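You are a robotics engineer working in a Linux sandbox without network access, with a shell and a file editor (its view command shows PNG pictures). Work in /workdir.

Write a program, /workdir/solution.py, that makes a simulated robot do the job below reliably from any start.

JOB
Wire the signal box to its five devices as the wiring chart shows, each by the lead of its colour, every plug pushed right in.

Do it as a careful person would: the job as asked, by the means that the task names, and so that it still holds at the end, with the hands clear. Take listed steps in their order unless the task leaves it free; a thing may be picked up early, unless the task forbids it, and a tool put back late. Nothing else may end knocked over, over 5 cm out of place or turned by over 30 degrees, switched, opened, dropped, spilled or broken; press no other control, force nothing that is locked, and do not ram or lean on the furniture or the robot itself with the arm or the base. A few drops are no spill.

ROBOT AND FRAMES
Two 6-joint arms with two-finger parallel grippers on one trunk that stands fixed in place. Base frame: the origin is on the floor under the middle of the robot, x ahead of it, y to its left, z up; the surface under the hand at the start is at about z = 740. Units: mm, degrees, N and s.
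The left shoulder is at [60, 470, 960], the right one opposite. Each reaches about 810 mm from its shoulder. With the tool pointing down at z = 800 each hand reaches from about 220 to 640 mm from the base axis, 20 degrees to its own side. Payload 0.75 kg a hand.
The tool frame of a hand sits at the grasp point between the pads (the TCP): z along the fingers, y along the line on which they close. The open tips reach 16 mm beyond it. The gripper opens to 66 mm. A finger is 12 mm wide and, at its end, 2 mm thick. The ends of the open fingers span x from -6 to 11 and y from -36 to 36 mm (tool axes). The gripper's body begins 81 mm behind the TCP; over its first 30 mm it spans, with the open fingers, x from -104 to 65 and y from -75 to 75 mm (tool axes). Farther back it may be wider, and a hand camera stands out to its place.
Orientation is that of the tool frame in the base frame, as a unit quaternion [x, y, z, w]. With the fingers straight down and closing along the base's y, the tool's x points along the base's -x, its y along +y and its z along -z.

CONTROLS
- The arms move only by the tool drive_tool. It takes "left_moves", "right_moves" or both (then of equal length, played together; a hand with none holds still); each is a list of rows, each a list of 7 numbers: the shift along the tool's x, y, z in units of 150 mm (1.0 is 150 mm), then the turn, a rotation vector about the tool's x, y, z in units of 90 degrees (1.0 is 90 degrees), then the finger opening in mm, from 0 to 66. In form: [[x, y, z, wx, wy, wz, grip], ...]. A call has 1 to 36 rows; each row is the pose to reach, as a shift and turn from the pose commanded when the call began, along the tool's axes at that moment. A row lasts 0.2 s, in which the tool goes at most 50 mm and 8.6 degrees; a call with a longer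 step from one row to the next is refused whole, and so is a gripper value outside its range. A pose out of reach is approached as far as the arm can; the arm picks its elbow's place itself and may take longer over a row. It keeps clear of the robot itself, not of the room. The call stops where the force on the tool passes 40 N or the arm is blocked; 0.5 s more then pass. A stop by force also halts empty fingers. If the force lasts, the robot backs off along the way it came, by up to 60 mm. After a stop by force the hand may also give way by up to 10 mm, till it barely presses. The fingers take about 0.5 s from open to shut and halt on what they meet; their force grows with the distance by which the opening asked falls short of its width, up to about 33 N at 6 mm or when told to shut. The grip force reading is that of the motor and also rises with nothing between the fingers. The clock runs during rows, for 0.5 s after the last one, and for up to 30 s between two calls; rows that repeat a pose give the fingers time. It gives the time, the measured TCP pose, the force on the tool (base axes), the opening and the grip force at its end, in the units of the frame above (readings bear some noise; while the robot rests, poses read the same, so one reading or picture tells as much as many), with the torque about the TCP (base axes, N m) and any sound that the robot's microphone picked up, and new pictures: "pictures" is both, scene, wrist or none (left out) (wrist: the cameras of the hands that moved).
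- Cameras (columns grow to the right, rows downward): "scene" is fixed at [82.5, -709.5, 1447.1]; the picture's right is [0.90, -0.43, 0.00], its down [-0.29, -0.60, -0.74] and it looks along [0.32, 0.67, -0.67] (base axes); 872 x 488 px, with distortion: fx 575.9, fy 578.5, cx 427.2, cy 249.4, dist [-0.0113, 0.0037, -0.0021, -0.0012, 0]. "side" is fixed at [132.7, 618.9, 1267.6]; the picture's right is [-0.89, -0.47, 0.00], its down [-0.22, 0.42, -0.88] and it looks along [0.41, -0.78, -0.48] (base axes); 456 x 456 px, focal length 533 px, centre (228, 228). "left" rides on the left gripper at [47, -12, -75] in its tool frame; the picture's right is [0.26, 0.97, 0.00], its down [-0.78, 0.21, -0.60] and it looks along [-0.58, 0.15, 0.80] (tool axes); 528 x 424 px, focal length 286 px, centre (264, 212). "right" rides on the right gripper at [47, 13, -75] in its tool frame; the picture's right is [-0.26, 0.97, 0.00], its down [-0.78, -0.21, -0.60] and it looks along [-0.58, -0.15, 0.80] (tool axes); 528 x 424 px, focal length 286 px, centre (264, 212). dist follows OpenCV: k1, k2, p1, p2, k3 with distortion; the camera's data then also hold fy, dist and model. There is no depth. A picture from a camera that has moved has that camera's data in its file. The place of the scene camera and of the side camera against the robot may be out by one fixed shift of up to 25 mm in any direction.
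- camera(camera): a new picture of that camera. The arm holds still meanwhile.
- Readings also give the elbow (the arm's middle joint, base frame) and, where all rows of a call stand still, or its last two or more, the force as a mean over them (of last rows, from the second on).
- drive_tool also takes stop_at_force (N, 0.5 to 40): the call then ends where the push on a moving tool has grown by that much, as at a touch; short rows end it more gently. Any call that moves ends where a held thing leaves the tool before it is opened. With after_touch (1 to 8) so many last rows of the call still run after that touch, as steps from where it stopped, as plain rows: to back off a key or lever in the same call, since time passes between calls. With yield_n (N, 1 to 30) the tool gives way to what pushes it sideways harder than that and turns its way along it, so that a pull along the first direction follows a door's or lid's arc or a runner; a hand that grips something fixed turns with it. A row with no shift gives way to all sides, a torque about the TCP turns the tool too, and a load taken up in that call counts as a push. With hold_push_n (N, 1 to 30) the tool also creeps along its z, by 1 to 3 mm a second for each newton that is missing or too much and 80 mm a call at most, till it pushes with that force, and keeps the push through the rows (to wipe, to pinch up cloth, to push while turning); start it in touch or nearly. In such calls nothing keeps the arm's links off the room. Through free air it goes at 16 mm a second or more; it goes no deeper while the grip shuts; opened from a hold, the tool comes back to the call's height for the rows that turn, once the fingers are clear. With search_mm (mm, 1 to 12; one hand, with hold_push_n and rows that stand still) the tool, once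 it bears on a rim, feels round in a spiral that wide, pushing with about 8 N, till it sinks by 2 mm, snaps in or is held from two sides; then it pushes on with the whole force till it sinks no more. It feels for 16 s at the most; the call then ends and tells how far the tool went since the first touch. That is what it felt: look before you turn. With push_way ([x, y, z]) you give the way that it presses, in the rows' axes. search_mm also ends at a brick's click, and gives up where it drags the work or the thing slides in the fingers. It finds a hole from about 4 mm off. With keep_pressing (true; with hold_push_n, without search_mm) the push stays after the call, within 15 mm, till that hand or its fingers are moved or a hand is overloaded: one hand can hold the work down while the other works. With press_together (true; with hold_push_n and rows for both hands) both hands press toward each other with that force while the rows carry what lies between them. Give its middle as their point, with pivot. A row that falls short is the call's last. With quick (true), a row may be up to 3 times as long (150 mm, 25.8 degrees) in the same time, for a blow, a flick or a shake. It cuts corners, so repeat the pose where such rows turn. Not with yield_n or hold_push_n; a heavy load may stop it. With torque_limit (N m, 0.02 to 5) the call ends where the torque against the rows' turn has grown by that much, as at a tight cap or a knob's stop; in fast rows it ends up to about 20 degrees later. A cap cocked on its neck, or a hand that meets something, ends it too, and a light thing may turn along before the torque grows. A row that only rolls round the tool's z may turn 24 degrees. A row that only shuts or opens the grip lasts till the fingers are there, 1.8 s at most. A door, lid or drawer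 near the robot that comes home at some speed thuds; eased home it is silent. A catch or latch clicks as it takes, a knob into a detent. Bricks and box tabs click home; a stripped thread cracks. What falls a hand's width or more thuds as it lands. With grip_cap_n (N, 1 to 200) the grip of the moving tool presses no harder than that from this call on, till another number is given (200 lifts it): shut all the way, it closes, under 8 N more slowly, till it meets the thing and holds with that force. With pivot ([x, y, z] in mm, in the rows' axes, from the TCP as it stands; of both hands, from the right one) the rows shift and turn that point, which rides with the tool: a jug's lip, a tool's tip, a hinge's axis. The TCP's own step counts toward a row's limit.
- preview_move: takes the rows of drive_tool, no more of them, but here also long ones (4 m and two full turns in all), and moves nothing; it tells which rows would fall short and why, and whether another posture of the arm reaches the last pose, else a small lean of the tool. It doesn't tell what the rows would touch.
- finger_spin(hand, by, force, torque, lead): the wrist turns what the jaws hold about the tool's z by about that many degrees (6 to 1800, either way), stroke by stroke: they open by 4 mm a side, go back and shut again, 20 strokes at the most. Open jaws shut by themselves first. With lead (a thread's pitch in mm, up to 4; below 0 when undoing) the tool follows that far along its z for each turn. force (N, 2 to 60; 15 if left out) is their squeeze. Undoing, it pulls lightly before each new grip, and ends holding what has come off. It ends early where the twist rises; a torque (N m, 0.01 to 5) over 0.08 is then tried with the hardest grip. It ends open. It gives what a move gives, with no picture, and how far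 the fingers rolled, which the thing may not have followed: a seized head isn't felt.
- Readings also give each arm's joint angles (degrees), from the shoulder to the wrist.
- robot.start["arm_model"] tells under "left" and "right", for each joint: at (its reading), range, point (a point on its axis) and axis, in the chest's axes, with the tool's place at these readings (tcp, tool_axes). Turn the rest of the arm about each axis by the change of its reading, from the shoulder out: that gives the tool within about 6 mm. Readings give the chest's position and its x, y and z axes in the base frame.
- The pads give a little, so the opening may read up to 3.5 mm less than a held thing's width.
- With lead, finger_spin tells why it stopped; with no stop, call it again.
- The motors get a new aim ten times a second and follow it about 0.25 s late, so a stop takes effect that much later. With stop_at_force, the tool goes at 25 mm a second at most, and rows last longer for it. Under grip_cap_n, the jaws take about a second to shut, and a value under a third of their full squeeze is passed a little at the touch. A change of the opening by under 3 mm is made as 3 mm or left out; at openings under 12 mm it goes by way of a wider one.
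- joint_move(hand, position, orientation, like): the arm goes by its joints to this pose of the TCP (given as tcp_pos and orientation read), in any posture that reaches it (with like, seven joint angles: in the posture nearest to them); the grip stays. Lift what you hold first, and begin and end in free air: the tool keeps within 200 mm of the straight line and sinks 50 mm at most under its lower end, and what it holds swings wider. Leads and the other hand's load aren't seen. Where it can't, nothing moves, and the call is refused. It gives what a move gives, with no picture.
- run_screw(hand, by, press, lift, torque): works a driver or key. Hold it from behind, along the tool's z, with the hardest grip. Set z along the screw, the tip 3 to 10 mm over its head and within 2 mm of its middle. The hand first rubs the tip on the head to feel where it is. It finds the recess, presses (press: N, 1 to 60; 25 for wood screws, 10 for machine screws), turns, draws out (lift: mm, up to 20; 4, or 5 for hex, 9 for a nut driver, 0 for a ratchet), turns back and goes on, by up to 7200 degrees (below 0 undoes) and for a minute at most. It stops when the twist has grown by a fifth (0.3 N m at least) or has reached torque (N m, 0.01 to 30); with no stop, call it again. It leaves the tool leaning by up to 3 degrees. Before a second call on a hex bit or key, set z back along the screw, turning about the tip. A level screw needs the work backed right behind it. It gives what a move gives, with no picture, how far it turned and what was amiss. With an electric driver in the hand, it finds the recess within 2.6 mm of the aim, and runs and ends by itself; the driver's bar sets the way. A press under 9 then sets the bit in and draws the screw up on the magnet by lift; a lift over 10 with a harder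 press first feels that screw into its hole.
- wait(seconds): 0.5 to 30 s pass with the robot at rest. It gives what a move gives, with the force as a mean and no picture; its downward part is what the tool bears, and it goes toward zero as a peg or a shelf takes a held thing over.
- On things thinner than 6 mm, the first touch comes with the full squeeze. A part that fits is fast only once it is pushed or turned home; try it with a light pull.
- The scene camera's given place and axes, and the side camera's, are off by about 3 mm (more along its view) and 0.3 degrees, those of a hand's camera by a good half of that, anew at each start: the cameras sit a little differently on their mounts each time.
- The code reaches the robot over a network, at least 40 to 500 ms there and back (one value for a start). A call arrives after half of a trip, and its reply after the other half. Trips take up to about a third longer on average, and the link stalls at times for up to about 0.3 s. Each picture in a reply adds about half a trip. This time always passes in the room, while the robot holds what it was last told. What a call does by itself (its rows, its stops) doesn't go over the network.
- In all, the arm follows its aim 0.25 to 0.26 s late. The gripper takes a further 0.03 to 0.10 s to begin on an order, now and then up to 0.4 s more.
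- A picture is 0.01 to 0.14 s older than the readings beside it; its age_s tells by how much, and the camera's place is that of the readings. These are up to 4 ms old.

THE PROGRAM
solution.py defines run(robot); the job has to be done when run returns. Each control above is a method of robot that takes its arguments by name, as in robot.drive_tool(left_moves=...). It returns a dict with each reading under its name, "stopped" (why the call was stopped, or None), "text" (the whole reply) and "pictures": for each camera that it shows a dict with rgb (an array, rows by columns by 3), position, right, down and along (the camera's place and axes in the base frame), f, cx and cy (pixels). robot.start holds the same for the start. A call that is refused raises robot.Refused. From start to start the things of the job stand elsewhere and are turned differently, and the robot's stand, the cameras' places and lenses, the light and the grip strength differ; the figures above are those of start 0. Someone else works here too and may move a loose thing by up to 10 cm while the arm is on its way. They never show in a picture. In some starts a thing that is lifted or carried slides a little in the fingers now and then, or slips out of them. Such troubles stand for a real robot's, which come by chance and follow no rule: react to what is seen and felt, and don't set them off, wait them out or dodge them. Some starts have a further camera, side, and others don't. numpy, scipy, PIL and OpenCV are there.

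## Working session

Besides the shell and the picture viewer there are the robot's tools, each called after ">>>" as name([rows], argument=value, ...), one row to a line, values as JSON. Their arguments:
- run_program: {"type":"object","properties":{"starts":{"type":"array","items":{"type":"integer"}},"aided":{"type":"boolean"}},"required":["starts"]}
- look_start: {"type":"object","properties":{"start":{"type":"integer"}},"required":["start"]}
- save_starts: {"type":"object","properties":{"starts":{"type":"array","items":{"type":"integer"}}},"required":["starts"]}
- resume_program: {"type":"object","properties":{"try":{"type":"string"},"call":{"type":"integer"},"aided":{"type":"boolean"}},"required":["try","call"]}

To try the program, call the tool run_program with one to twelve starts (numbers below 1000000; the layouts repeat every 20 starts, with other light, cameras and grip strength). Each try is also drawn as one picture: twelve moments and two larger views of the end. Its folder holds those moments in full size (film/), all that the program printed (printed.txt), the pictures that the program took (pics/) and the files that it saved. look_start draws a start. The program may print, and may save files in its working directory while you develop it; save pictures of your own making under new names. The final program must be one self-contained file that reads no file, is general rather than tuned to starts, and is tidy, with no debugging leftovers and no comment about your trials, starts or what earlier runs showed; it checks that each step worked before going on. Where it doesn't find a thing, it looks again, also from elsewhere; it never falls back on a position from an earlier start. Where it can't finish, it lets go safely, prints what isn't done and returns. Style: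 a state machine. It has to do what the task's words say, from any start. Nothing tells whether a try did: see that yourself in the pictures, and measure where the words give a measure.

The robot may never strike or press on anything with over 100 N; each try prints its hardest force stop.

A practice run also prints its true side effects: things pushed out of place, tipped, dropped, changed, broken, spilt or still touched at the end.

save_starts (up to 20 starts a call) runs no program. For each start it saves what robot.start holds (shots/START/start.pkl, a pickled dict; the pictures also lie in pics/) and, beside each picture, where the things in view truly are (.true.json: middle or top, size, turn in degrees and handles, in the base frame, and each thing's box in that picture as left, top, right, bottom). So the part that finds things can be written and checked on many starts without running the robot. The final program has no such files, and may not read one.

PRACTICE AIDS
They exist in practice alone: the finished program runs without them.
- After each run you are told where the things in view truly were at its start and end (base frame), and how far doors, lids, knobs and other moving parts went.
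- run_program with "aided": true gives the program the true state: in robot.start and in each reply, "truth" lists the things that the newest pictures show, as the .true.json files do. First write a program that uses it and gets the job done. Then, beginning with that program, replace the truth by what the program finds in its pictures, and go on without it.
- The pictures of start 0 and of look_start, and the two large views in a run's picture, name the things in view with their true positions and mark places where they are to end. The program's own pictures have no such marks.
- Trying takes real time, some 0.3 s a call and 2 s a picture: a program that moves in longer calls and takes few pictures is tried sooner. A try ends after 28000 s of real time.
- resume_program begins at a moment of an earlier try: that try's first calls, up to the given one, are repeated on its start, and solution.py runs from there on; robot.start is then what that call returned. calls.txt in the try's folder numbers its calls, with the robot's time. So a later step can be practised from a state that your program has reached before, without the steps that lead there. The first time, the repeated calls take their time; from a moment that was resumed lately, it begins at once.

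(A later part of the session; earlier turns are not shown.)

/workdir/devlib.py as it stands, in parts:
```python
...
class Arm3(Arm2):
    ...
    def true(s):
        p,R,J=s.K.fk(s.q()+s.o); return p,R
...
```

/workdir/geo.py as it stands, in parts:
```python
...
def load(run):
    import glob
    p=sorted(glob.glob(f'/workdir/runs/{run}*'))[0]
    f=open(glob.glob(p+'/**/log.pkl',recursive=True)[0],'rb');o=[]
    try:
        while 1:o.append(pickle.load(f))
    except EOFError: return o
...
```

```bash
cd /workdir; grep -v '^$' runs/008_start0/printed.txt | cut -c1-170
```

```text
1 t=40.9 p [ 515.5 -195.1  794.8] err None None c-p [1.5 0.  0. ] F [-3.2 -2.3  2.9] w 14.8 33.0 None
    mean [-3.4, -1.84, 2.99] [-0.02, -0.04, -0.1] dq [-0.21  0.14 -0.32  0.46 -0.   -0.65] []
   truth 2 [529.0, -200.0, 783.0] yaw -1.0 tilt 86 [774.0, 793.0]
3 t=42.2 p [ 515.5 -195.1  794.8] err None None c-p [3. 0. 0.] F [-6.9 -3.2  2.8] w 14.8 33.0 None
    mean [-6.77, -2.92, 2.08] [0.01, -0.11, -0.06] dq [-0.31  0.34 -0.7   0.55  0.15 -0.85] []
   truth 4 [529.0, -200.0, 783.0] yaw -1.0 tilt 86 [774.0, 793.0]
5 t=43.5 p [ 515.5 -195.1  794.9] err None None c-p [ 4.5  0.  -0.1] F [-11.6  -7.2   0.5] w 14.8 33.1 None
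    mean [-11.59, -6.79, 0.99] [0.1, -0.21, 0.0] dq [-0.34  0.57 -1.09  0.36  0.32 -0.68] []
   truth 6 [529.0, -200.0, 783.0] yaw -1.0 tilt 86 [774.0, 793.0]
7 t=44.9 p [ 515.5 -195.2  794.9] err None None c-p [ 6.   0.1 -0.1] F [-12.9  -8.5   0.5] w 14.8 33.5 None
    mean [-13.28, -7.48, 0.76] [0.1, -0.19, -0.03] dq [-0.41  0.74 -1.4   0.3   0.37 -0.72] []
   truth 8 [529.0, -200.0, 783.0] yaw -1.0 tilt 86 [774.0, 793.0]
9 t=46.2 p [ 515.7 -195.2  795. ] err None None c-p [ 7.3  0.1 -0.2] F [-16.6  -9.    2.1] w 14.8 33.1 None
    mean [-16.89, -9.22, 2.03] [0.06, -0.21, 0.0] dq [-0.48  0.82 -1.47  0.18  0.11 -0.68] []
   truth 10 [529.0, -200.0, 783.0] yaw -1.0 tilt 86 [774.0, 793.0]
11 t=47.6 p [ 515.9 -195.1  795.1] err None None c-p [ 8.6  0.  -0.3] F [-20.9 -11.3   3.8] w 14.8 32.7 None
    mean [-20.7, -11.13, 3.52] [0.01, -0.2, -0.11] dq [-0.6   0.83 -1.42  0.16 -0.32 -0.83] []
   truth 12 [529.0, -199.0, 784.0] yaw -1.0 tilt 85 [774.0, 793.0]
13 t=48.9 p [ 516.  -195.1  795.1] err None None c-p [10.   0.  -0.3] F [-24.7 -12.6   5.8] w 14.8 32.9 None
    mean [-24.37, -11.86, 5.56] [0.04, -0.2, -0.09] dq [-0.68  0.9  -1.51  0.07 -0.57 -0.94] []
   truth 14 [530.0, -199.0, 784.0] yaw -1.0 tilt 85 [774.0, 793.0]
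15 t=50.2 p [ 516.1 -194.8  795.2] err None None c-p [11.4 -0.3 -0.4] F [-27.2 -13.6   7.9] w 14.8 32.8 None
    mean [-27.16, -13.22, 7.83] [0.04, -0.25, -0.12] dq [-0.78  1.03 -1.72  0.01 -0.62 -1.13] []
   truth 16 [530.0, -199.0, 784.0] yaw -1.0 tilt 85 [774.0, 793.0]
17 t=51.6 p [ 516.2 -194.7  795.1] err None None c-p [12.8 -0.4 -0.3] F [-29.2 -13.8   9. ] w 14.8 33.2 None
    mean [-28.56, -13.78, 8.85] [-0.03, -0.23, -0.17] dq [-0.85  1.17 -1.98 -0.05 -0.59 -1.18] []
   truth 18 [530.0, -199.0, 784.0] yaw -1.0 tilt 85 [774.0, 793.0]
19 t=52.9 p [ 517.6 -194.7  793.9] err None None c-p [12.9 -0.4  0.9] F [-22.  -11.1   5.2] w 15.0 32.9 None
    mean [-29.41, -13.86, 8.77] [-0.11, 0.0, -0.17] dq [-0.87  0.98 -1.86 -0.03 -0.68 -1.2 ] []
   truth 20 [531.0, -199.0, 783.0] yaw -2.0 tilt 87 [774.0, 792.0]
21 t=54.3 p [ 520.3 -194.9  793.7] err None None c-p [11.7 -0.2  1.1] F [-26.9 -13.3   5.3] w 15.0 33.4 None
    mean [-25.84, -12.29, 5.98] [0.01, -0.24, -0.06] dq [-0.76  0.83 -1.61 -0.09 -0.74 -0.92] ['heard: snap']
   truth 22 [533.0, -199.0, 783.0] yaw -1.0 tilt 87 [774.0, 792.0]
23 t=55.7 p [ 520.4 -194.9  793.7] err None None c-p [13.1 -0.2  1.1] F [-27.  -12.1   5.6] w 15.0 32.4 None
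    mean [-27.28, -12.68, 6.15] [0.0, -0.24, -0.11] dq [-0.85  1.02 -2.   -0.01 -0.58 -1.1 ] []
   truth 24 [533.0, -199.0, 783.0] yaw -2.0 tilt 87 [774.0, 792.0]
```

```bash
cd /workdir; ls; ls runs; cat devlib.py; cat geo.py; cat show.py
```

```text
ba0.py
ba1.py
devlib.py
e1.py
e2.py
e3.py
e4.py
e5.py
e6.py
e7.py
fitk.py
font.py
geo.py
loc.py
locs.pkl
pics
runs
shots
show.py
solution.py
start0
t1.py
t2.py
t3.py
t4.py
v
002_start0
003_start0
004_start0
005_start0
005_start16
005_start3
005_start9
006_start0
007_start0
008_start0
import numpy as np, pickle, time
from scipy.spatial.transform import Rotation as Rot
class Log:
    def __init__(s,robot):
        s.r=robot; s.start=robot.start; s.Refused=robot.Refused; s.n=0; s.f=open('log.pkl','wb'); s._w('start',{},robot.start)
    def _w(s,name,kw,r):
        pickle.dump((name,kw,r),s.f); s.f.flush(); s.n+=1
    def __getattr__(s,name):
        def call(**kw):
            r=getattr(s.r,name)(**kw); s._w(name,kw,r); return r
        return call
def toolR(yaw=0,tilt=0,roll=0):
    return Rot.from_euler('z',yaw,degrees=True)*Rot.from_euler('x',roll,degrees=True)*Rot.from_euler('y',180-tilt,degrees=True)
class Arm:
    def __init__(s,robot,side):
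        s.robot=robot; s.side=side; s.grip=66; s.read(robot.start); s.cp=s.p.copy(); s.cR=s.R
    def read(s,r):
        s.r=r; s.p=np.array(r[s.side+'_tcp_pos']); s.R=Rot.from_quat(r[s.side+'_orientation']); s.F=np.array(r[s.side+'_ft_force']); s.w=r[s.side+'_gripper_width']
    def go(s,p=None,R=None,grip=None,step=40,hold=1,show=True,**kw):
        p=s.cp if p is None else np.array(p,float); R=s.cR if R is None else R
        if grip is not None: s.grip=grip
        d=s.cR.inv().apply(p-s.cp); w=(s.cR.inv()*R).as_rotvec(degrees=True)
        n=max(1,int(np.ceil(max(np.linalg.norm(d)/step,np.linalg.norm(w)/7))))
        rows=[list(d*k/n/150)+list(w*k/n/90)+[s.grip] for k in range(1,n+1)]
        rows+=[rows[-1]]*hold
        rows=[[float(x) for x in r] for r in rows]
        r=s.robot.drive_tool(**{s.side+'_moves':rows},**kw)
        s.read(r); s.cp=p; s.cR=R
        if show: print('%d %s t=%.1f cmd'%(s.robot.n-1,s.side,r['time']),np.round(p,1),'err',np.round(s.p-p,1),np.round((s.R*R.inv()).as_rotvec(degrees=True),1),'F',s.F,'w',s.w,r[s.side+'_gripper_force'],r['stopped'])
        return r
class Kin:
    def __init__(s,start,side):
        m=start['arm_model'][side]; k=[0,1,3,4,5,6]
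        s.at=np.array(m['at'])[k]; s.pt=np.array(m['point'])[k]+[0,0,960]; a=np.array(m['axis'])[k]; s.ax=a/np.linalg.norm(a,axis=1)[:,None]
        s.tcp=np.array(m['tcp'])+[0,0,960]; s.R0=Rot.from_matrix(np.array(m['tool_axes']).T); s.rng=np.array(m['range'])[k]
    def fk(s,q):
        R=np.eye(3);t=np.zeros(3);P=[];A=[]
        for i in range(6):
            P.append(R@s.pt[i]+t);A.append(R@s.ax[i])
            Ri=Rot.from_rotvec(s.ax[i]*(q[i]-s.at[i]),degrees=True).as_matrix()
            t=t+R@(s.pt[i]-Ri@s.pt[i]);R=R@Ri
        p=R@s.tcp+t;P=np.array(P);A=np.array(A)
        J=np.vstack([np.radians(np.cross(A,p-P)).T,A.T])
        return p,Rot.from_matrix(R)*s.R0,J
    def ik(s,p,R,q):
        q=np.array(q,float)
        for _ in range(30):
            p1,R1,J=s.fk(q);e=np.r_[p-p1,(R*R1.inv()).as_rotvec(degrees=True)]
            if np.abs(e).max()<1e-3:break
            d=np.linalg.solve(J,e);q+=d*min(1,15/np.abs(d).max())
        return q
def joints(r,side): return np.array(r[side+'_joint angles'])[[0,1,3,4,5,6]]
BAND=np.array([.2,1.15,.55,0,.4,0])
class Arm2(Arm):
    def __init__(s,robot,side):
        super().__init__(robot,side); s.K=Kin(robot.start,side); s.off=np.array([0,.3,0,0,0,0.])
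    def q(s): return s.K.ik(s.p,s.R,joints(s.r,s.side))
    def fine(s,p,R,tol=1.,n=3,**kw):
        p=np.array(p,float)
        for i in range(n):
            q=s.q();qt=s.K.ik(p,R,q);d=qt-q
            if i and np.linalg.norm(s.p-p)<tol and (R*s.R.inv()).magnitude()<.012: break
            qc=qt-s.off+BAND*np.sign(d)*(np.abs(d)>.05)
            cp,cR,_=s.K.fk(qc); s.go(cp,cR,show=False,hold=2,**kw)
        s.show(p,R)
    def show(s,p=None,R=None):
        print('%d t=%.1f p'%(s.robot.n-1,s.r['time']),s.p,'err',None if p is None else (s.p-p).round(1),None if R is None else (s.R*R.inv()).as_rotvec(degrees=True).round(1),'c-p',(s.cp-s.p).round(1),'F',s.F,'w',s.w,s.r[s.side+'_gripper_force'],s.r['stopped'])
    def look(s,name,near,pictures='wrist'):
        r=s.robot.camera(camera=s.side) if pictures=='wrist' else s.go(pictures=pictures,show=False)
        t=[t for t in r.get('truth',[]) if t['name']==name]
        if not t: print('not seen',r.keys()); return None
        t=min(t,key=lambda t:np.linalg.norm(np.array(t['centre'])-near))
        print('   truth',s.robot.n-1,t['centre'],'yaw',t['yaw']+90,'tilt',t['tilt'],t['foot_top_z'])
        return t
class Arm3(Arm2):
    o=np.array([-1.13,-0.19,0.26,3.88,-0.77,-6.48])
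    def true(s):
        p,R,J=s.K.fk(s.q()+s.o); return p,R
    def toread(s,p,R):
        p,R,J=s.K.fk(s.K.ik(np.array(p,float),R,s.q()+s.o)-s.o); return p,R
    def tgo(s,p,R,**kw): return s.go(*s.toread(p,R),**kw)
    def tfine(s,p,R,**kw): return s.fine(*s.toread(p,R),**kw)
    def save(s): print('STATE',s.robot.n-1,list(s.cp),list(s.cR.as_quat()))
import numpy as np, cv2, pickle
def proj(c,P):
    P=np.asarray(P,float); d=P-np.array(c['position'])
    x=d@np.array(c['right']);y=d@np.array(c['down']);z=d@np.array(c['along'])
    x=x/z;y=y/z
    if 'dist' in c:
        k1,k2,p1,p2,k3=c['dist'];r2=x*x+y*y;k=1+k1*r2+k2*r2*r2
        x,y=x*k+2*p1*x*y+p2*(r2+2*x*x),y*k+p1*(r2+2*y*y)+2*p2*x*y
    return np.stack([c['f']*x+c['cx'],c.get('fy',c['f'])*y+c['cy']],-1)
def ray(c,uv):
    uv=np.asarray(uv,float)
    x=(uv[...,0]-c['cx'])/c['f'];y=(uv[...,1]-c['cy'])/c.get('fy',c['f'])
    d=x[...,None]*np.array(c['right'])+y[...,None]*np.array(c['down'])+np.array(c['along'])
    return d/np.linalg.norm(d,axis=-1,keepdims=True)
def warp(c,o,u,v,w,h):
    J,I=np.meshgrid(np.arange(w),np.arange(h))
    P=np.array(o)+J[...,None]*np.array(u)+I[...,None]*np.array(v)
    q=proj(c,P).astype(np.float32)
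    return cv2.remap(c['rgb'],q[...,0]-.5,q[...,1]-.5,cv2.INTER_CUBIC)
def start(i): return pickle.load(open(f'/workdir/shots/{i}/start.pkl','rb'))
def save(n,im): cv2.imwrite('/workdir/v/'+n+'.png',np.ascontiguousarray(im[...,::-1]))
def load(run):
    import glob
    p=sorted(glob.glob(f'/workdir/runs/{run}*'))[0]
    f=open(glob.glob(p+'/**/log.pkl',recursive=True)[0],'rb');o=[]
    try:
        while 1:o.append(pickle.load(f))
    except EOFError: return o
def grid(ims,n):
    h=max(i.shape[0] for i in ims);w=max(i.shape[1] for i in ims)
    ims=[np.pad(i,((0,h-i.shape[0]),(0,w-i.shape[1]),(0,0))) for i in ims]
    while len(ims)%n: ims.append(np.zeros_like(ims[0]))
    return np.vstack([np.hstack(ims[i:i+n]) for i in range(0,len(ims),n)])
def up(im,k): return cv2.resize(np.ascontiguousarray(im),None,fx=k,fy=k,interpolation=cv2.INTER_CUBIC if k>1 else cv2.INTER_AREA)
def lab(im,t):
    im=np.ascontiguousarray(im).copy();cv2.putText(im,str(t),(4,16),0,.55,(255,255,0),2);return im
import sys
from geo import *
L=load(sys.argv[1]); ims=[]
crop=None;k=1;n=3
for a in sorted(sys.argv[2:],key=lambda a:"=" not in a):
    if a.startswith('c='): crop=[int(x) for x in a[2:].split(',')];continue
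    if a.startswith('k='): k=float(a[2:]);continue
    if a.startswith('n='): n=int(a[2:]);continue
    i,_,cam=a.partition(':');P=L[int(i)][2]['pictures']
    cam=cam or [c for c in P if c in('left','right')][0]
    im=P[cam]['rgb']
    if cam in('left','right'): im=im[::-1,::-1]
    if crop: im=im[crop[1]:crop[3],crop[0]:crop[2]]
    ims.append(lab(up(im,k) if k!=1 else im,a))
save('z',grid(ims,n))
```

```bash
cd /workdir; cat font.py; cat loc.py; cat t3.py
```

```text
import numpy as np, cv2
def arc(cx, cy, rx, ry, a0, a1):
    a = np.radians(np.linspace(a0, a1, 16))
    return list(zip(cx + rx * np.cos(a), cy + ry * np.sin(a)))
STEM = [(2.85, -1), (2.85, 15)]
FONT = {
    ' ': (5.7, []),
    'A': (14.8, [[(1.6, -1), (7.1, 14), (7.7, 14), (13.1, -1)], [(4, 4.7), (10.8, 4.7)]]),
    'C': (14.8, [arc(7.9, 7.05, 5.55, 6.05, 42, 318)]),
    'D': (14.8, [STEM, [(3, 1.1)] + arc(6.6, 7.05, 5.8, 5.95, -90, 90) + [(3, 13)]]),
    'E': (13.7, [STEM, [(3, 13), (11.3, 13)], [(3, 7.1), (10.7, 7.1)], [(3, 1.1), (11.7, 1.1)]]),
    'G': (15.9, [arc(8.1, 7.05, 5.75, 6.05, 45, 305) + [(13.2, 3), (13.2, 6.3), (9.4, 6.3)]]),
    'H': (14.8, [STEM, [(11.9, -1), (11.9, 15)], [(3, 7.25), (11.9, 7.25)]]),
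    'I': (5.7, [STEM]),
    'K': (14.8, [STEM, [(3.5, 5.6), (13.3, 15)], [(6.6, 8), (13.6, -1)]]),
    'L': (12.5, [STEM, [(3, 1.1), (10.8, 1.1)]]),
    'M': (17.1, [[(2.7, -1), (2.7, 14), (3.7, 14), (8.5, .3), (13.4, 14), (14.4, 14), (14.4, -1)]]),
    'N': (14.8, [[(2.7, -1), (2.7, 14), (3.3, 14), (11.5, 0), (12.1, 0), (12.1, 15)]]),
    'O': (15.9, [arc(7.95, 7.05, 5.65, 6.05, 0, 180), arc(7.95, 7.05, 5.65, 6.05, 180, 360)]),
    'P': (13.7, [STEM, [(3, 6.1)] + arc(7.7, 9.55, 3.8, 3.45, -90, 90) + [(3, 13)]]),
    'R': (14.8, [STEM, [(3, 6.5)] + arc(8.3, 9.75, 3.7, 3.25, -90, 90) + [(3, 13)], [(8.7, 6.2), (13.3, -1)]]),
    'S': (13.7, [arc(6.7, 10.4, 4.2, 2.75, 15, 255) + arc(6.8, 4, 4.6, 3.05, 75, -165)]),
    'T': (12.5, [[(6.25, -1), (6.25, 13)], [(1.4, 13), (11.1, 13)]]),
    'U': (14.8, [[(2.7, 15)] + arc(7.35, 5.4, 4.65, 4.45, 180, 360) + [(12, 15)]]),
    '1': (11.4, [[(2.3, 10.9), (5.9, 13.4), (6.2, 13.4), (6.2, 1)], [(2.4, .9), (9.7, .9)]]),
    '2': (11.4, [arc(5.7, 10.1, 3.3, 3.05, 165, -35) + [(3, 3.4), (1.9, 1.1), (9.5, 1.1)]]),
    '3': (11.4, [arc(5.6, 10.3, 3.25, 2.85, 160, -100), arc(5.6, 4.15, 3.6, 3.2, 100, -165)]),
    '4': (11.4, [[(8.05, -1), (8.05, 14), (7.4, 14), (1.3, 4.3), (1.3, 3.9), (10.1, 3.9)]]),
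    '5': (11.4, [[(8.9, 13), (3, 13), (2.5, 7.3)] + arc(5.7, 4.7, 3.65, 3.75, 125, -155)]),
}
def lettering(text, k=12, pad=4):
    """ink picture, k px per font unit; and the middle of each letter"""
    W = sum(FONT[c][0] for c in text)
    im = np.zeros((int((14.1 + 2 * pad) * k), int((W + 2 * pad) * k)), np.uint8)
    x = pad
    for c in text:
        for s in FONT[c][1]:
            for dx in (-.2, .2):
                p = np.array([((x + dx + a) * k, (pad + 14.1 - b) * k) for a, b in s]) - .5
                cv2.polylines(im, [np.int32(p * 16)], False, 255, int(2.35 * k), cv2.LINE_8, 4)
        x += FONT[c][0]
    im[:int((pad - .1) * k)] = 0; im[int((pad + 14.2) * k):] = 0
    return im
import numpy as np, cv2
from scipy.optimize import least_squares
from scipy.spatial.transform import Rotation as Rot
from font import FONT, lettering
X,Y,Z=np.eye(3)
class View:
    def __init__(s,pic):
        s.rgb=pic['rgb']; s.val=s.rgb.max(2).astype(np.float32); s.gray=cv2.cvtColor(s.rgb,cv2.COLOR_RGB2GRAY).astype(np.float32)
        s.t=np.array(pic['position'],float); s.R=Rot.from_matrix(np.array([pic['right'],pic['down'],pic['along']]).T).as_matrix()
        s.f=pic['f']; s.c=np.array([pic['cx'],pic['cy']])-.5; s.t0=s.t.copy(); s.R0=s.R.copy()
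    def project(s,P,R=None,t=None):
        d=(np.asarray(P)-(s.t if t is None else t))@(s.R if R is None else R)
        return s.f*d[...,:2]/np.maximum(d[...,2:],1)+s.c
    def rays(s,uv):
        d=(np.asarray(uv,float)-s.c)/s.f
        return np.concatenate([d,np.ones_like(d[...,:1])],-1)@s.R.T
    def warp(s,im,mid,u,v,w,h):
        o=mid-u*(w-1)/2-v*(h-1)/2
        H=np.array([[s.f,0,s.c[0]],[0,s.f,s.c[1]],[0,0,1]])@s.R.T@np.c_[u,v,o-s.t]
        return cv2.warpPerspective(im,H,(w,h),flags=cv2.INTER_LINEAR|cv2.WARP_INVERSE_MAP)
    def sees(s,P,m=8):
        q=s.project(P); return bool(np.all(q>m) and q[0]<s.rgb.shape[1]-m and q[1]<s.rgb.shape[0]-m)
class Mark:
    def __init__(s,name,mid,v,ink,res,w=1):
        s.name=name; s.mid=np.array(mid,float); s.u=-Y; s.v=v; s.res=res; s.ink=ink.astype(np.float32); s.w=w; s.top=v[0]!=0
    def scores(s,view,reach):
        h,w=s.ink.shape; n=int(reach/s.res)
        im=view.warp(view.val if s.kind=='s' else view.gray,s.mid,s.u*s.res,s.v*s.res,w+2*n,h+2*n)
        px=np.linalg.norm(s.mid-view.t)/view.f
        ink=cv2.GaussianBlur(s.ink,(0,0),max(.6,.8*px/s.res),borderType=cv2.BORDER_REPLICATE)
        return cv2.matchTemplate(im,ink,cv2.TM_CCOEFF_NORMED)
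    def peak(s,sc,view):
        i,j=np.unravel_index(sc.argmax(),sc.shape); n=sc.shape[0]//2
        if not(0<i<2*n and 0<j<2*n): return 0,None
        sub=lambda a,b,c:.5*(a-c)/min(a-2*b+c,-1e-9)
        dj=j-n+sub(*sc[i,j-1:j+2]); di=i-n+sub(*sc[i-1:i+2,j])
        return sc[i,j],view.project(s.mid+s.res*(dj*s.u+di*s.v))
def word(text,mid,v,height,width,sign,res,split):
    k=12;pad=4; im=lettering(text,k,pad).astype(np.float32)/255*sign; W=sum(FONT[c][0] for c in text)
    sx=width/W; sy=height/14.1
    def cut(a,b,name):
        w=int((b-a)*sx/res+2.4/res); h=int((height+3.)/res)
        M=np.array([[res/sx*k,0,(pad+(a+b)/2)*k-.5-(w-1)/2*res/sx*k],[0,res/sy*k,(pad+7.05)*k-.5-(h-1)/2*res/sy*k]])
        ink=cv2.warpAffine(cv2.GaussianBlur(im,(0,0),.4*res/sx*k),M,(w,h),flags=cv2.INTER_LINEAR|cv2.WARP_INVERSE_MAP)
        return Mark(name,mid-Y*((a+b)/2-W/2)*sx,v,ink,res,min(len(text),3) if not split else 1)
    if not split: return [cut(0,W,text)]
    e=np.cumsum([0]+[FONT[c][0] for c in text])
    return [cut(e[i],e[i+1],text+str(i)) for i,c in enumerate(text) if c!=' ']
def socket(name,mid,ring,res):
    n=int(8.5/res); r=np.hypot(*np.mgrid[-n:n+1,-n:n+1])*res; inside=lambda a:np.clip((a-r)/res+.5,0,1)
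    return Mark(name,mid,-Z,inside(5.9)-inside(5.) if ring else -inside(5.1),res,1)
UNITS={'DOOR':(150,1),'CHUCK':(60,1),'AIR':(-290,-1),'LAMP':(-365,1),'STOP':(-440,-1)}
LAY={'DOOR':[10.2,44.9,753.4,10.2,45],'CHUCK':[9.3,44.7,753.3,9.3,44.8],'AIR':[11,27.1,753.2,11,27.1],'LAMP':[11,44,753.3,11,43.9],'STOP':[11,40.8,753.2,11,40.7]}
XF=545
def build(res,split):
    M=[]
    def add(ms,unit,kind):
        for m in ms: m.unit=unit;m.kind=kind;M.append(m)
    for n,(y,sign) in UNITS.items():
        h,w,z,h2,w2=LAY[n]
        add([socket(n+'s',[XF,y,780],n=='LAMP',res)],n,'s')
        add(word(n,np.array([XF,y+.2,z]),-Z,h,w,sign,res,split),n,'f')
        if split: add(word(n,np.array([XF+12.7,y+.2,808.3]),-X,h2,w2,-1,res,split),n,'t')
    for i in range(5):
        y=-40-40*i
        add([socket('P%ds'%(i+1),[XF,y,780],False,res)],'BOX','s')
        add(word(str(i+1),np.array([XF,y+.15,802.4]),-Z,13.4,11,-1,res,split),'BOX','d')
        if split: add(word(str(i+1),np.array([XF+16.3,y+.15,818.3]),-X,15.6,13,-1,res,split),'BOX','t')
    add(word('CELL SIGNALS',np.array([XF,-119.9,752.15]),-Z,9,90.3,-1,res,split),'BOX','f')
    return M
COARSE=build(.8,False);FINE=build(.35,True)
def solve(view,P,Q,sig,tcp):
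    P=np.array(P);Q=np.array(Q)
    def pose(x):
        D=Rot.from_rotvec(x[3:],degrees=True).as_matrix(); return D@view.R0,tcp+x[:3]+D@(view.t0-tcp)
    def res(x):
        e=(view.project(P,*pose(x))-Q)/sig; n2=(e**2).sum(1,keepdims=True)+1e-9
        return np.r_[(e*np.sqrt(4*np.log1p(n2/4)/n2)).ravel(),x[:3]/8,x[3:]/4]
    s=least_squares(res,view.x,method='lm'); view.x=s.x; view.R,view.t=pose(s.x)
    view.cov=np.linalg.inv(s.jac.T@s.jac)
    return np.linalg.norm(view.project(P)-Q,axis=1)
def locate(view,tcp,reach=40,coarse=None,fine=None):
    coarse=coarse or COARSE; fine=fine or FINE
    ms=[m for m in coarse if view.sees(m.mid,-40) and np.linalg.norm(m.mid-view.t)<450]
    if not ms: return 0
    best=None
    for roll in (-8,-4,0,4,8):
        view.x=np.array([0,0,0,roll,0,0.]); D=Rot.from_rotvec(view.x[3:],degrees=True).as_matrix(); view.R,view.t=D@view.R0,tcp+D@(view.t0-tcp)
        sc=[m.scores(view,reach) for m in ms]
        tot=sum(m.w*cv2.dilate(np.clip(s-.5,0,1),np.ones((9,9))) for m,s in zip(ms,sc))
        tot=cv2.GaussianBlur(tot,(0,0),2)
        if best is None or tot.max()>best[0].max(): best=tot,sc,view.x,view.R,view.t
    tot,sc,view.x,view.R,view.t=best
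    i,j=np.unravel_index(tot.argmax(),tot.shape); I,J=np.indices(tot.shape); near=np.hypot(I-i,J-j)<10
    P=[];Q=[]
    for m,s in zip(ms,sc):
        v,q=m.peak(np.where(near,s,s-1),view)
        if v>.6: P.append(m.mid);Q.append(q)
    if len(P)<2: return 0
    solve(view,P,Q,15,tcp); solve(view,P,Q,1.5,tcp)
    for rch,sig in ((3.5,.8),(2.2,.4)):
        got=[]
        for m in fine:
            d=view.t-m.mid;D=np.linalg.norm(d)
            if not view.sees(m.mid) or D>400 or (d[2] if m.top else -d[0])<.35*D: continue
            v,q=m.peak(m.scores(view,rch),view)
            if v>.7: got.append((m,q))
        if len(got)<3: return 0
        e=solve(view,[m.mid for m,q in got],[q for m,q in got],sig,tcp)
    view.got=got; view.e=e
    return int((e<1.2).sum())
from geo import load
from devlib import *
from loc import *
import pickle
np.set_printoptions(precision=2,suppress=True,linewidth=200,sign=' ')
O=pickle.load(open('locs.pkl','rb'))
P0=np.array([m.mid for m in FINE])
for run in ('005_start0','005_start3','005_start9','005_start16'):
  for cam in('right','left'):
    K=Kin(load(run)[0][2],cam);D=[]
    for o in O:
        if o['run']==run and o['cam']==cam and len(o['got'])>=7:
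            r=o['r'];p=np.array(r[cam+'_tcp_pos']);Rq=Rot.from_quat(r[cam+'_orientation'])
            q=K.ik(p,Rq,joints(r,cam));pf,Rf,J=K.fk(q)
            Rt=Rq.as_matrix()
            D.append(dict(q=q,p=pf,R=Rf.as_matrix(),J=J,Rc=Rt.T@o['R0'],tc=Rt.T@(o['t0']-p),P=P0[[g[0] for g in o['got']]],Q=np.array([g[1] for g in o['got']]),o=o))
    def pose(d,x):
        g=d['J'][2]*57.3/1000
        p,R,_=K.fk(d['q']+x[:6]+np.r_[0,x[12:14]*g[1:3],0,x[14]*g[4],0]);R=R.as_matrix()
        Rc=R@d['Rc']@Rot.from_rotvec(x[9:12],degrees=True).as_matrix();tc=p+R@(d['tc']+x[6:9])
        return Rc,tc+x[15:18]
    def res(x,pr):
        r=[]
        for d in D:
            Rc,tc=pose(d,x);e=(d['P']-tc)@Rc;r.append((285.6*e[:,:2]/e[:,2:]+[263.5,211.5]-d['Q']).ravel()/.5)
        return np.r_[np.concatenate(r),x/pr]
    for sag,sh in((1e-3,1e-3),(3,1e-3),(3,10)):
        pr=np.r_[[5]*6,[2]*3,[.3]*3,[sag]*3,[sh]*3]
        s=least_squares(res,np.zeros(18),args=(pr,),loss='soft_l1',diff_step=None)
        print(run[4:],cam[0],'rms px %.2f'%(.5*np.sqrt(np.mean(s.fun[:-18]**2))),s.x[:6],s.x[6:9],s.x[9:12],s.x[12:15],s.x[15:])
    print('   tc',np.mean([d['tc'] for d in D],0),np.std([d['tc'] for d in D],0))
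```

```bash
cd /workdir; cat e7.py; cat e6.py; cat e5.py; cat e4.py; ls start0/pics shots/0 shots/0/pics; cat runs/005_start0/printed.txt | head -60
```

```text
def run(robot):
    robot=Log(robot); np.set_printoptions(precision=2,suppress=True,linewidth=200)
    A=Arm3(robot,'right');A.grip=0
    def rep():
        A.show();print('    mean',A.r.get('right_mean force'),A.r['right_wrist_torque'],'dq',A.K.ik(A.cp,A.cR,A.q())-A.q(),[l for l in A.r['text'].split('\n') if not l.startswith(('left','right','chest','time'))]);A.look('orange plug',[530,-200,780])
    for k in range(12):
        A.go(A.cp+[1.5,0,0],hold=2,show=False,pictures='none');rep()
        if A.F[0]<-33 or A.r['stopped']:break
def run(robot):
    robot=Log(robot); np.set_printoptions(precision=2,suppress=True,linewidth=200)
    print(robot.start.keys())
    import os; print(os.getcwd(), os.path.exists('/workdir/runs/006_start0/log.pkl'))
    A=Arm(robot,'right');A.grip=0
    way=[float(x) for x in A.R.inv().apply([1,0,0])]
    r=robot.drive_tool(right_moves=[[0,0,0,0,0,0,0]]*10,hold_push_n=20,search_mm=6,push_way=way,pictures='wrist')
    print('\n'.join(l for l in r['text'].split('\n') if not l.startswith(('left','chest'))))
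    print([t for t in r['truth'] if t['name']=='orange plug'])
    r=robot.wait(seconds=1);print(r['right_tcp_pos'],r['right_ft_force'])
    r=robot.drive_tool(right_moves=[[0,0,0,0,0,0,30]]*4,pictures='both')
    print(r['right_tcp_pos'],r['right_ft_force'],[t for t in r['truth'] if t['name']=='orange plug'])
def run(robot):
    robot=Log(robot); np.set_printoptions(precision=2,suppress=True,linewidth=200)
    L=Arm3(robot,'left');A=Arm3(robot,'right')
    L.go([330,330,1000],toolR(0,20),pictures='none',show=False)
    R=toolR(25,20);c=np.array([421,-122,748.]);u=np.array([np.cos(.436),np.sin(.436),0])
    g=c-u*14
    A.tgo(g+[0,0,100],R,grip=32,pictures='none')
    A.tfine(g+[0,0,45],R,pictures='none')
    for z in (25,15,11,8,5):
        A.tfine(g+[0,0,z],R,n=1,pictures='none')
        if A.F[2]>7: break
    print(A.true()[0]);A.look('orange plug',c)
    A.go(A.cp+[0,0,5],grip=0,hold=5,pictures='none');A.show();print(A.true()[0]);A.look('orange plug',c)
    A.go(A.cp+[0,0,60],pictures='none');A.look('orange plug',c)
    R=toolR(0,20)
    A.tgo([470,-200,810],R,pictures='none')
    A.tfine([490,-200,789],R,pictures='none');t=A.look('orange plug',[500,-200,780],'both')
    p=A.true()[0];off=np.array(t['centre'])-p;print('off',off)
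    for x in (515,520,522,524,526,528,530,532,534,536,538,540,542,544):
        A.tfine(np.array([x,-200,780])-off,R,n=3 if x<522 else 1,pictures='none');print('   est',A.true()[0]+off);A.look('orange plug',[500,-200,780]);print(A.r['text'].split('chest axes')[1][60:])
        if A.F[0]<-25:break
def run(robot):
    robot=Log(robot); np.set_printoptions(precision=2,suppress=True,linewidth=200)
    L=Arm2(robot,'left');A=Arm2(robot,'right')
    rng=np.random.default_rng(int(robot.start['left_tcp_pos'][1]*10)%1000)
    L.go([330,330,1000],toolR(0,20),pictures='none',show=False)
    A.go([400,-300,950],toolR(0,20),pictures='wrist',show=False)
    for y in list(np.linspace(-440,-60,13))+list(np.linspace(-60,-440,13)):
        z=rng.choice([805,830,870,920]);t=rng.uniform(15,25)
        x=rng.uniform(410,465)
        if y>-110:x=min(x,440)
        A.go([x,y,z],toolR(rng.uniform(-15,15),t),pictures='wrist',show=False)
    A.go([330,-420,1000],toolR(0,20),pictures='none',show=False)
    for y in list(np.linspace(200,40,7))+list(np.linspace(40,200,7)):
        z=rng.choice([805,830,870,920]);t=rng.uniform(15,25)
        L.go([rng.uniform(410,465),y,z],toolR(rng.uniform(-20,5),t),pictures='wrist',show=False)
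shots/0:
pics
start.pkl

shots/0/pics:
000_left.json
000_left.png
000_left.true.json
000_right.json
000_right.png
000_right.true.json
000_scene.json
000_scene.png
000_scene.true.json
000_side.json
000_side.png
000_side.true.json

start0/pics:
000_left.json
000_left.png
000_right.json
000_right.png
000_scene.json
000_scene.png
000_side.json
000_side.png
```

View /workdir/start0/pics/000_scene.png

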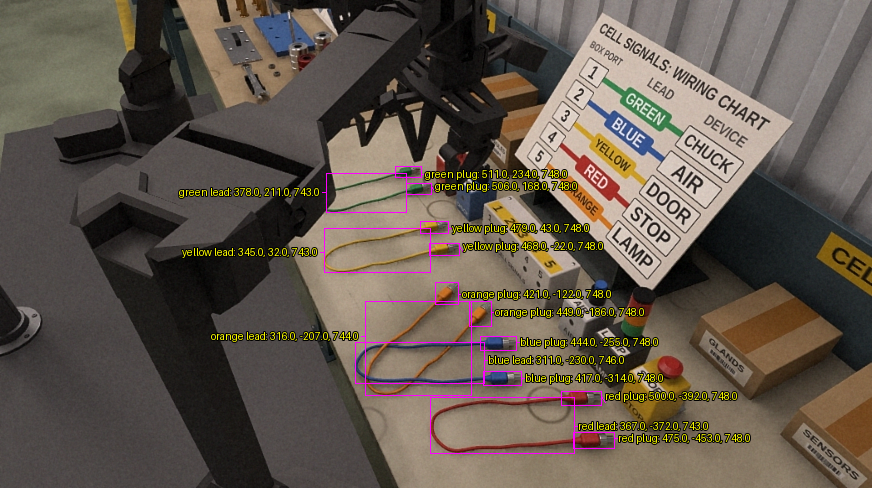

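View /workdir/start0/pics/000_right.png

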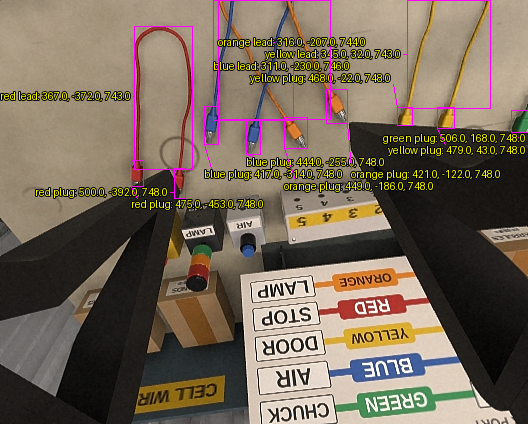

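```bash
cd /workdir; cat > l1.py <<'E'
import json,glob,numpy as np
for i in range(20):
    T={}
    for f in glob.glob(f'shots/{i}/pics/*.true.json'):
        d=json.load(open(f))
        d=d if isinstance(d,list) else d.get('things',d)
        for t in d:
            if 'plug' in t['name']: T[(t['name'][:3],tuple(round(x) for x in t['centre']))]=t['yaw']+90
    print(i,' '.join('%s(%d,%d,%d|%d)'%(k[0][0],*k[1],(v+180)%360-180) for k,v in sorted(T.items(),key=lambda a:-a[0][1][1])))
E
python3 l1.py; head -c 1500 shots/0/pics/000_right.true.json; python3 show.py 006_start0 6 9 13 16 20 30 n=3
```

```text
0 g(511,234,748|-4) g(506,168,748|-4) y(479,43,748|-10) y(468,-22,748|-10) o(421,-122,748|25) o(449,-186,748|26) b(444,-255,748|-23) b(417,-314,748|-23) r(500,-392,748|-23) r(475,-453,748|-23)
1 g(425,168,748|-11) g(412,103,748|-11) y(481,72,748|-25) y(453,13,748|-25) o(433,-63,748|29) o(465,-121,748|29) b(487,-263,748|-7) b(479,-328,748|-7) r(454,-371,748|-3) r(451,-437,748|-3)
2 g(422,167,748|-24) g(396,107,748|-24) y(476,75,748|7) y(484,9,748|7) o(462,-132,748|22) o(484,-192,748|21) b(490,-245,748|-3) b(491,-302,748|0) r(498,-417,748|3) r(502,-483,748|3)
3 g(488,236,748|8) g(498,170,748|8) y(456,79,748|-2) y(454,13,748|-2) o(433,-113,748|26) o(456,-170,748|23) b(498,-240,748|-11) b(521,-303,748|-6) r(481,-416,748|3) r(485,-482,748|3)
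4 g(430,192,748|32) g(457,131,748|32) y(421,18,748|7) y(417,-24,748|8) o(455,-113,748|7) o(462,-178,748|6) b(393,-186,748|22) b(418,-247,748|22) r(483,-349,748|8) r(492,-414,748|8)
5 g(410,143,748|-4) g(404,77,748|-5) y(490,45,748|-29) y(459,-13,748|-29) o(461,-143,748|35) b(395,-180,748|5) o(499,-197,748|34) b(403,-245,748|7) r(431,-320,748|17) r(451,-383,748|17)
6 g(476,202,748|-27) g(446,144,748|-27) y(490,67,748|-19) y(469,4,748|-19) o(463,-47,748|-24) o(436,-107,748|-24) b(438,-221,748|-7) b(430,-286,748|-7) r(389,-331,748|18) r(409,-393,748|18)
7 g(459,184,748|32) g(491,126,748|33) y(454,21,748|2) y(452,-28,748|2) o(448,-72,748|-7) o(440,-138,748|-7) b(469,-231,748|-8) b(466,-297,748|-6) r(438,-361,748|-12) r(425,-426,748|-12)
8 g(393,76,748|12) y(475,51,748|26) g(407,12,748|12) y(504,-9,748|26) o(451,-70,748|29) o(483,-127,748|29) b(433,-245,748|35) b(473,-297,748|38) r(397,-326,748|15) r(408,-388,748|12)
9 g(478,177,748|-12) g(465,112,748|-12) y(410,15,748|-22) o(509,-6,748|-13) y(385,-46,748|-22) o(494,-70,748|-13) b(408,-195,748|34) b(445,-249,748|34) r(473,-330,748|21) r(497,-392,748|21)
10 g(460,226,748|23) g(485,167,748|30) y(468,96,748|-21) y(431,32,748|-26) o(505,-14,748|-15) o(488,-77,748|-15) b(391,-220,748|21) b(421,-282,748|25) r(405,-371,748|-38) r(366,-424,748|-39)
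11 g(420,189,748|-3) g(417,123,748|-3) y(489,42,748|4) y(493,-24,748|4) o(458,-93,748|-7) o(450,-159,748|-7) b(471,-265,748|-26) b(441,-324,748|-26) r(466,-365,748|-2) r(464,-431,748|-2)
12 g(504,203,748|-31) g(470,147,748|-31) y(492,56,748|-4) y(488,-9,748|-4) o(456,-87,748|15) o(473,-151,748|15) b(400,-206,748|24) b(426,-266,748|24) r(430,-383,748|3) r(434,-449,748|3)
13 g(444,180,748|14) g(461,116,748|11) y(413,12,748|-29) y(380,-45,748|-31) o(484,-85,748|-12) o(470,-150,748|-12) b(434,-220,748|1) b(435,-286,748|1) r(462,-373,748|30) r(495,-431,748|30)
14 g(466,189,748|13) g(481,124,748|13) y(432,75,748|7) y(440,9,748|7) o(439,-91,748|5) o(445,-157,748|5) b(426,-232,748|-7) b(418,-298,748|-7) r(470,-350,748|-8) r(461,-416,748|-8)
15 g(495,201,748|-3) g(492,135,748|-3) y(411,43,748|-3) y(413,-18,748|-3) o(501,-18,748|-17) o(447,-80,748|-16) b(479,-220,748|-23) b(453,-281,748|-23) r(487,-372,748|10) r(498,-437,748|10)
16 y(495,101,748|-21) g(379,90,748|23) y(471,39,748|-21) g(405,30,748|25) o(469,-156,748|29) b(393,-184,748|15) o(500,-215,748|28) b(403,-243,748|8) r(417,-322,748|-28) r(384,-379,748|-25)
17 g(457,196,748|24) g(496,167,748|32) y(400,4,748|-40) o(492,2,748|-34) y(373,-57,748|-33) o(458,-57,748|-27) b(450,-209,748|-11) b(437,-273,748|-11) r(429,-377,748|-14) r(413,-441,748|-14)
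18 g(460,155,748|14) g(493,94,748|20) y(481,27,748|-21) y(469,-23,748|-17) o(466,-95,748|-7) o(458,-161,748|-7) b(482,-259,748|-15) b(465,-323,748|-15) r(397,-374,748|28) r(428,-432,748|28)
19 g(368,86,748|30) y(505,63,748|-36) g(401,28,748|30) y(467,9,748|-36) o(430,-90,748|4) o(434,-155,748|4) b(429,-200,748|24) b(456,-260,748|21) r(414,-360,748|-30) r(382,-417,748|-29)
{"time_s": 0.0, "things": [{"name": "green lead", "centre": [378.0, 211.0, 743.0], "corners": [[299.0, 196.0, 742.0], [477.0, 170.0, 748.0], [482.0, 236.0, 748.0], [299.0, 240.0, 742.0]], "top_z": 748.0}, {"name": "green plug", "centre": [511.0, 234.0, 748.0], "size": [16.0, 16.0, 45.0], "yaw": -94.0, "tilt": 90, "foot_top_z": [740.0, 756.0]}, {"name": "green plug", "centre": [506.0, 168.0, 748.0], "size": [16.0, 16.0, 45.0], "yaw": -94.0, "tilt": 90, "foot_top_z": [740.0, 756.0], "box": [511, 110, 528, 132]}, {"name": "yellow lead", "centre": [345.0, 32.0, 743.0], "corners": [[262.0, 23.0, 742.0], [440.0, -17.0, 748.0], [451.0, 48.0, 748.0], [267.0, 63.0, 742.0]], "top_z": 748.0, "box": [407, 0, 490, 108]}, {"name": "yellow plug", "centre": [479.0, 43.0, 748.0], "size": [16.0, 16.0, 45.0], "yaw": -100.0, "tilt": 90, "foot_top_z": [740.0, 756.0], "box": [437, 107, 454, 128]}, {"name": "yellow plug", "centre": [468.0, -22.0, 748.0], "size": [16.0, 16.0, 45.0], "yaw": -100.0, "tilt": 90, "foot_top_z": [740.0, 756.0], "box": [397, 107, 412, 125]}, {"name": "blue lead", "centre": [311.0, -230.0, 746.0], "corners": [[227.0, -211.0, 747.0], [390.0, -302.0, 748.0], [417.0, -244.0, 749.0], [253.0, -173.0, 743.0]], "top_z": 749.0, "box": [213, 0, 293, 120]}, {"name": "blue plug", "centre": [444.0, -255.0, 748.0], "size": [16.0, 16.0, 45.0], "yaw": -113.0, "tilt": 88, "foot_top_z": [739.0, 757.0], "box": [246, 119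, 260, 154]}, {"name": "blue plug", "centre": [417.0, -314.0, 748.0], "siTraceback (most recent call last):
  File "/workdir/show.py", line 10, in <module>
    cam=cam or [c for c in P if c in('left','right')][0]
               ~~~~~~~~~~~~~~~~~~~~~~~~~~~~~~~~~~~~~~^^^
IndexError: list index out of range
```

```bash
cd /workdir; python3 - <<'E'
from geo import *
for run in ('006_start0','007_start0','008_start0'):
    L=load(run); print(run,[(i,list(l[2].get('pictures',{}))) for i,l in enumerate(L) if l[2].get('pictures')][:50])
L=load('005_start16')
print([(i,list(l[2].get('pictures',{}))) for i,l in enumerate(L) if l[2].get('pictures')][:5])
E
python3 show.py 005_start16 2 5 8 11 14 33 n=3
```

```text
006_start0 [(0, ['scene', 'right', 'left', 'side']), (9, ['right']), (11, ['right']), (13, ['right']), (18, ['scene', 'right']), (22, ['right']), (26, ['right']), (28, ['right']), (30, ['right']), (32, ['right']), (34, ['right']), (36, ['right']), (38, ['right']), (40, ['right']), (42, ['right'])]
007_start0 [(1, ['right']), (3, ['scene', 'right'])]
008_start0 [(0, ['right']), (2, ['right']), (4, ['right']), (6, ['right']), (8, ['right']), (10, ['right']), (12, ['right']), (14, ['right']), (16, ['right']), (18, ['right']), (20, ['right']), (22, ['right']), (24, ['right'])]
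[(0, ['scene', 'right', 'left', 'side']), (2, ['right']), (3, ['right']), (4, ['right']), (5, ['right'])]
```

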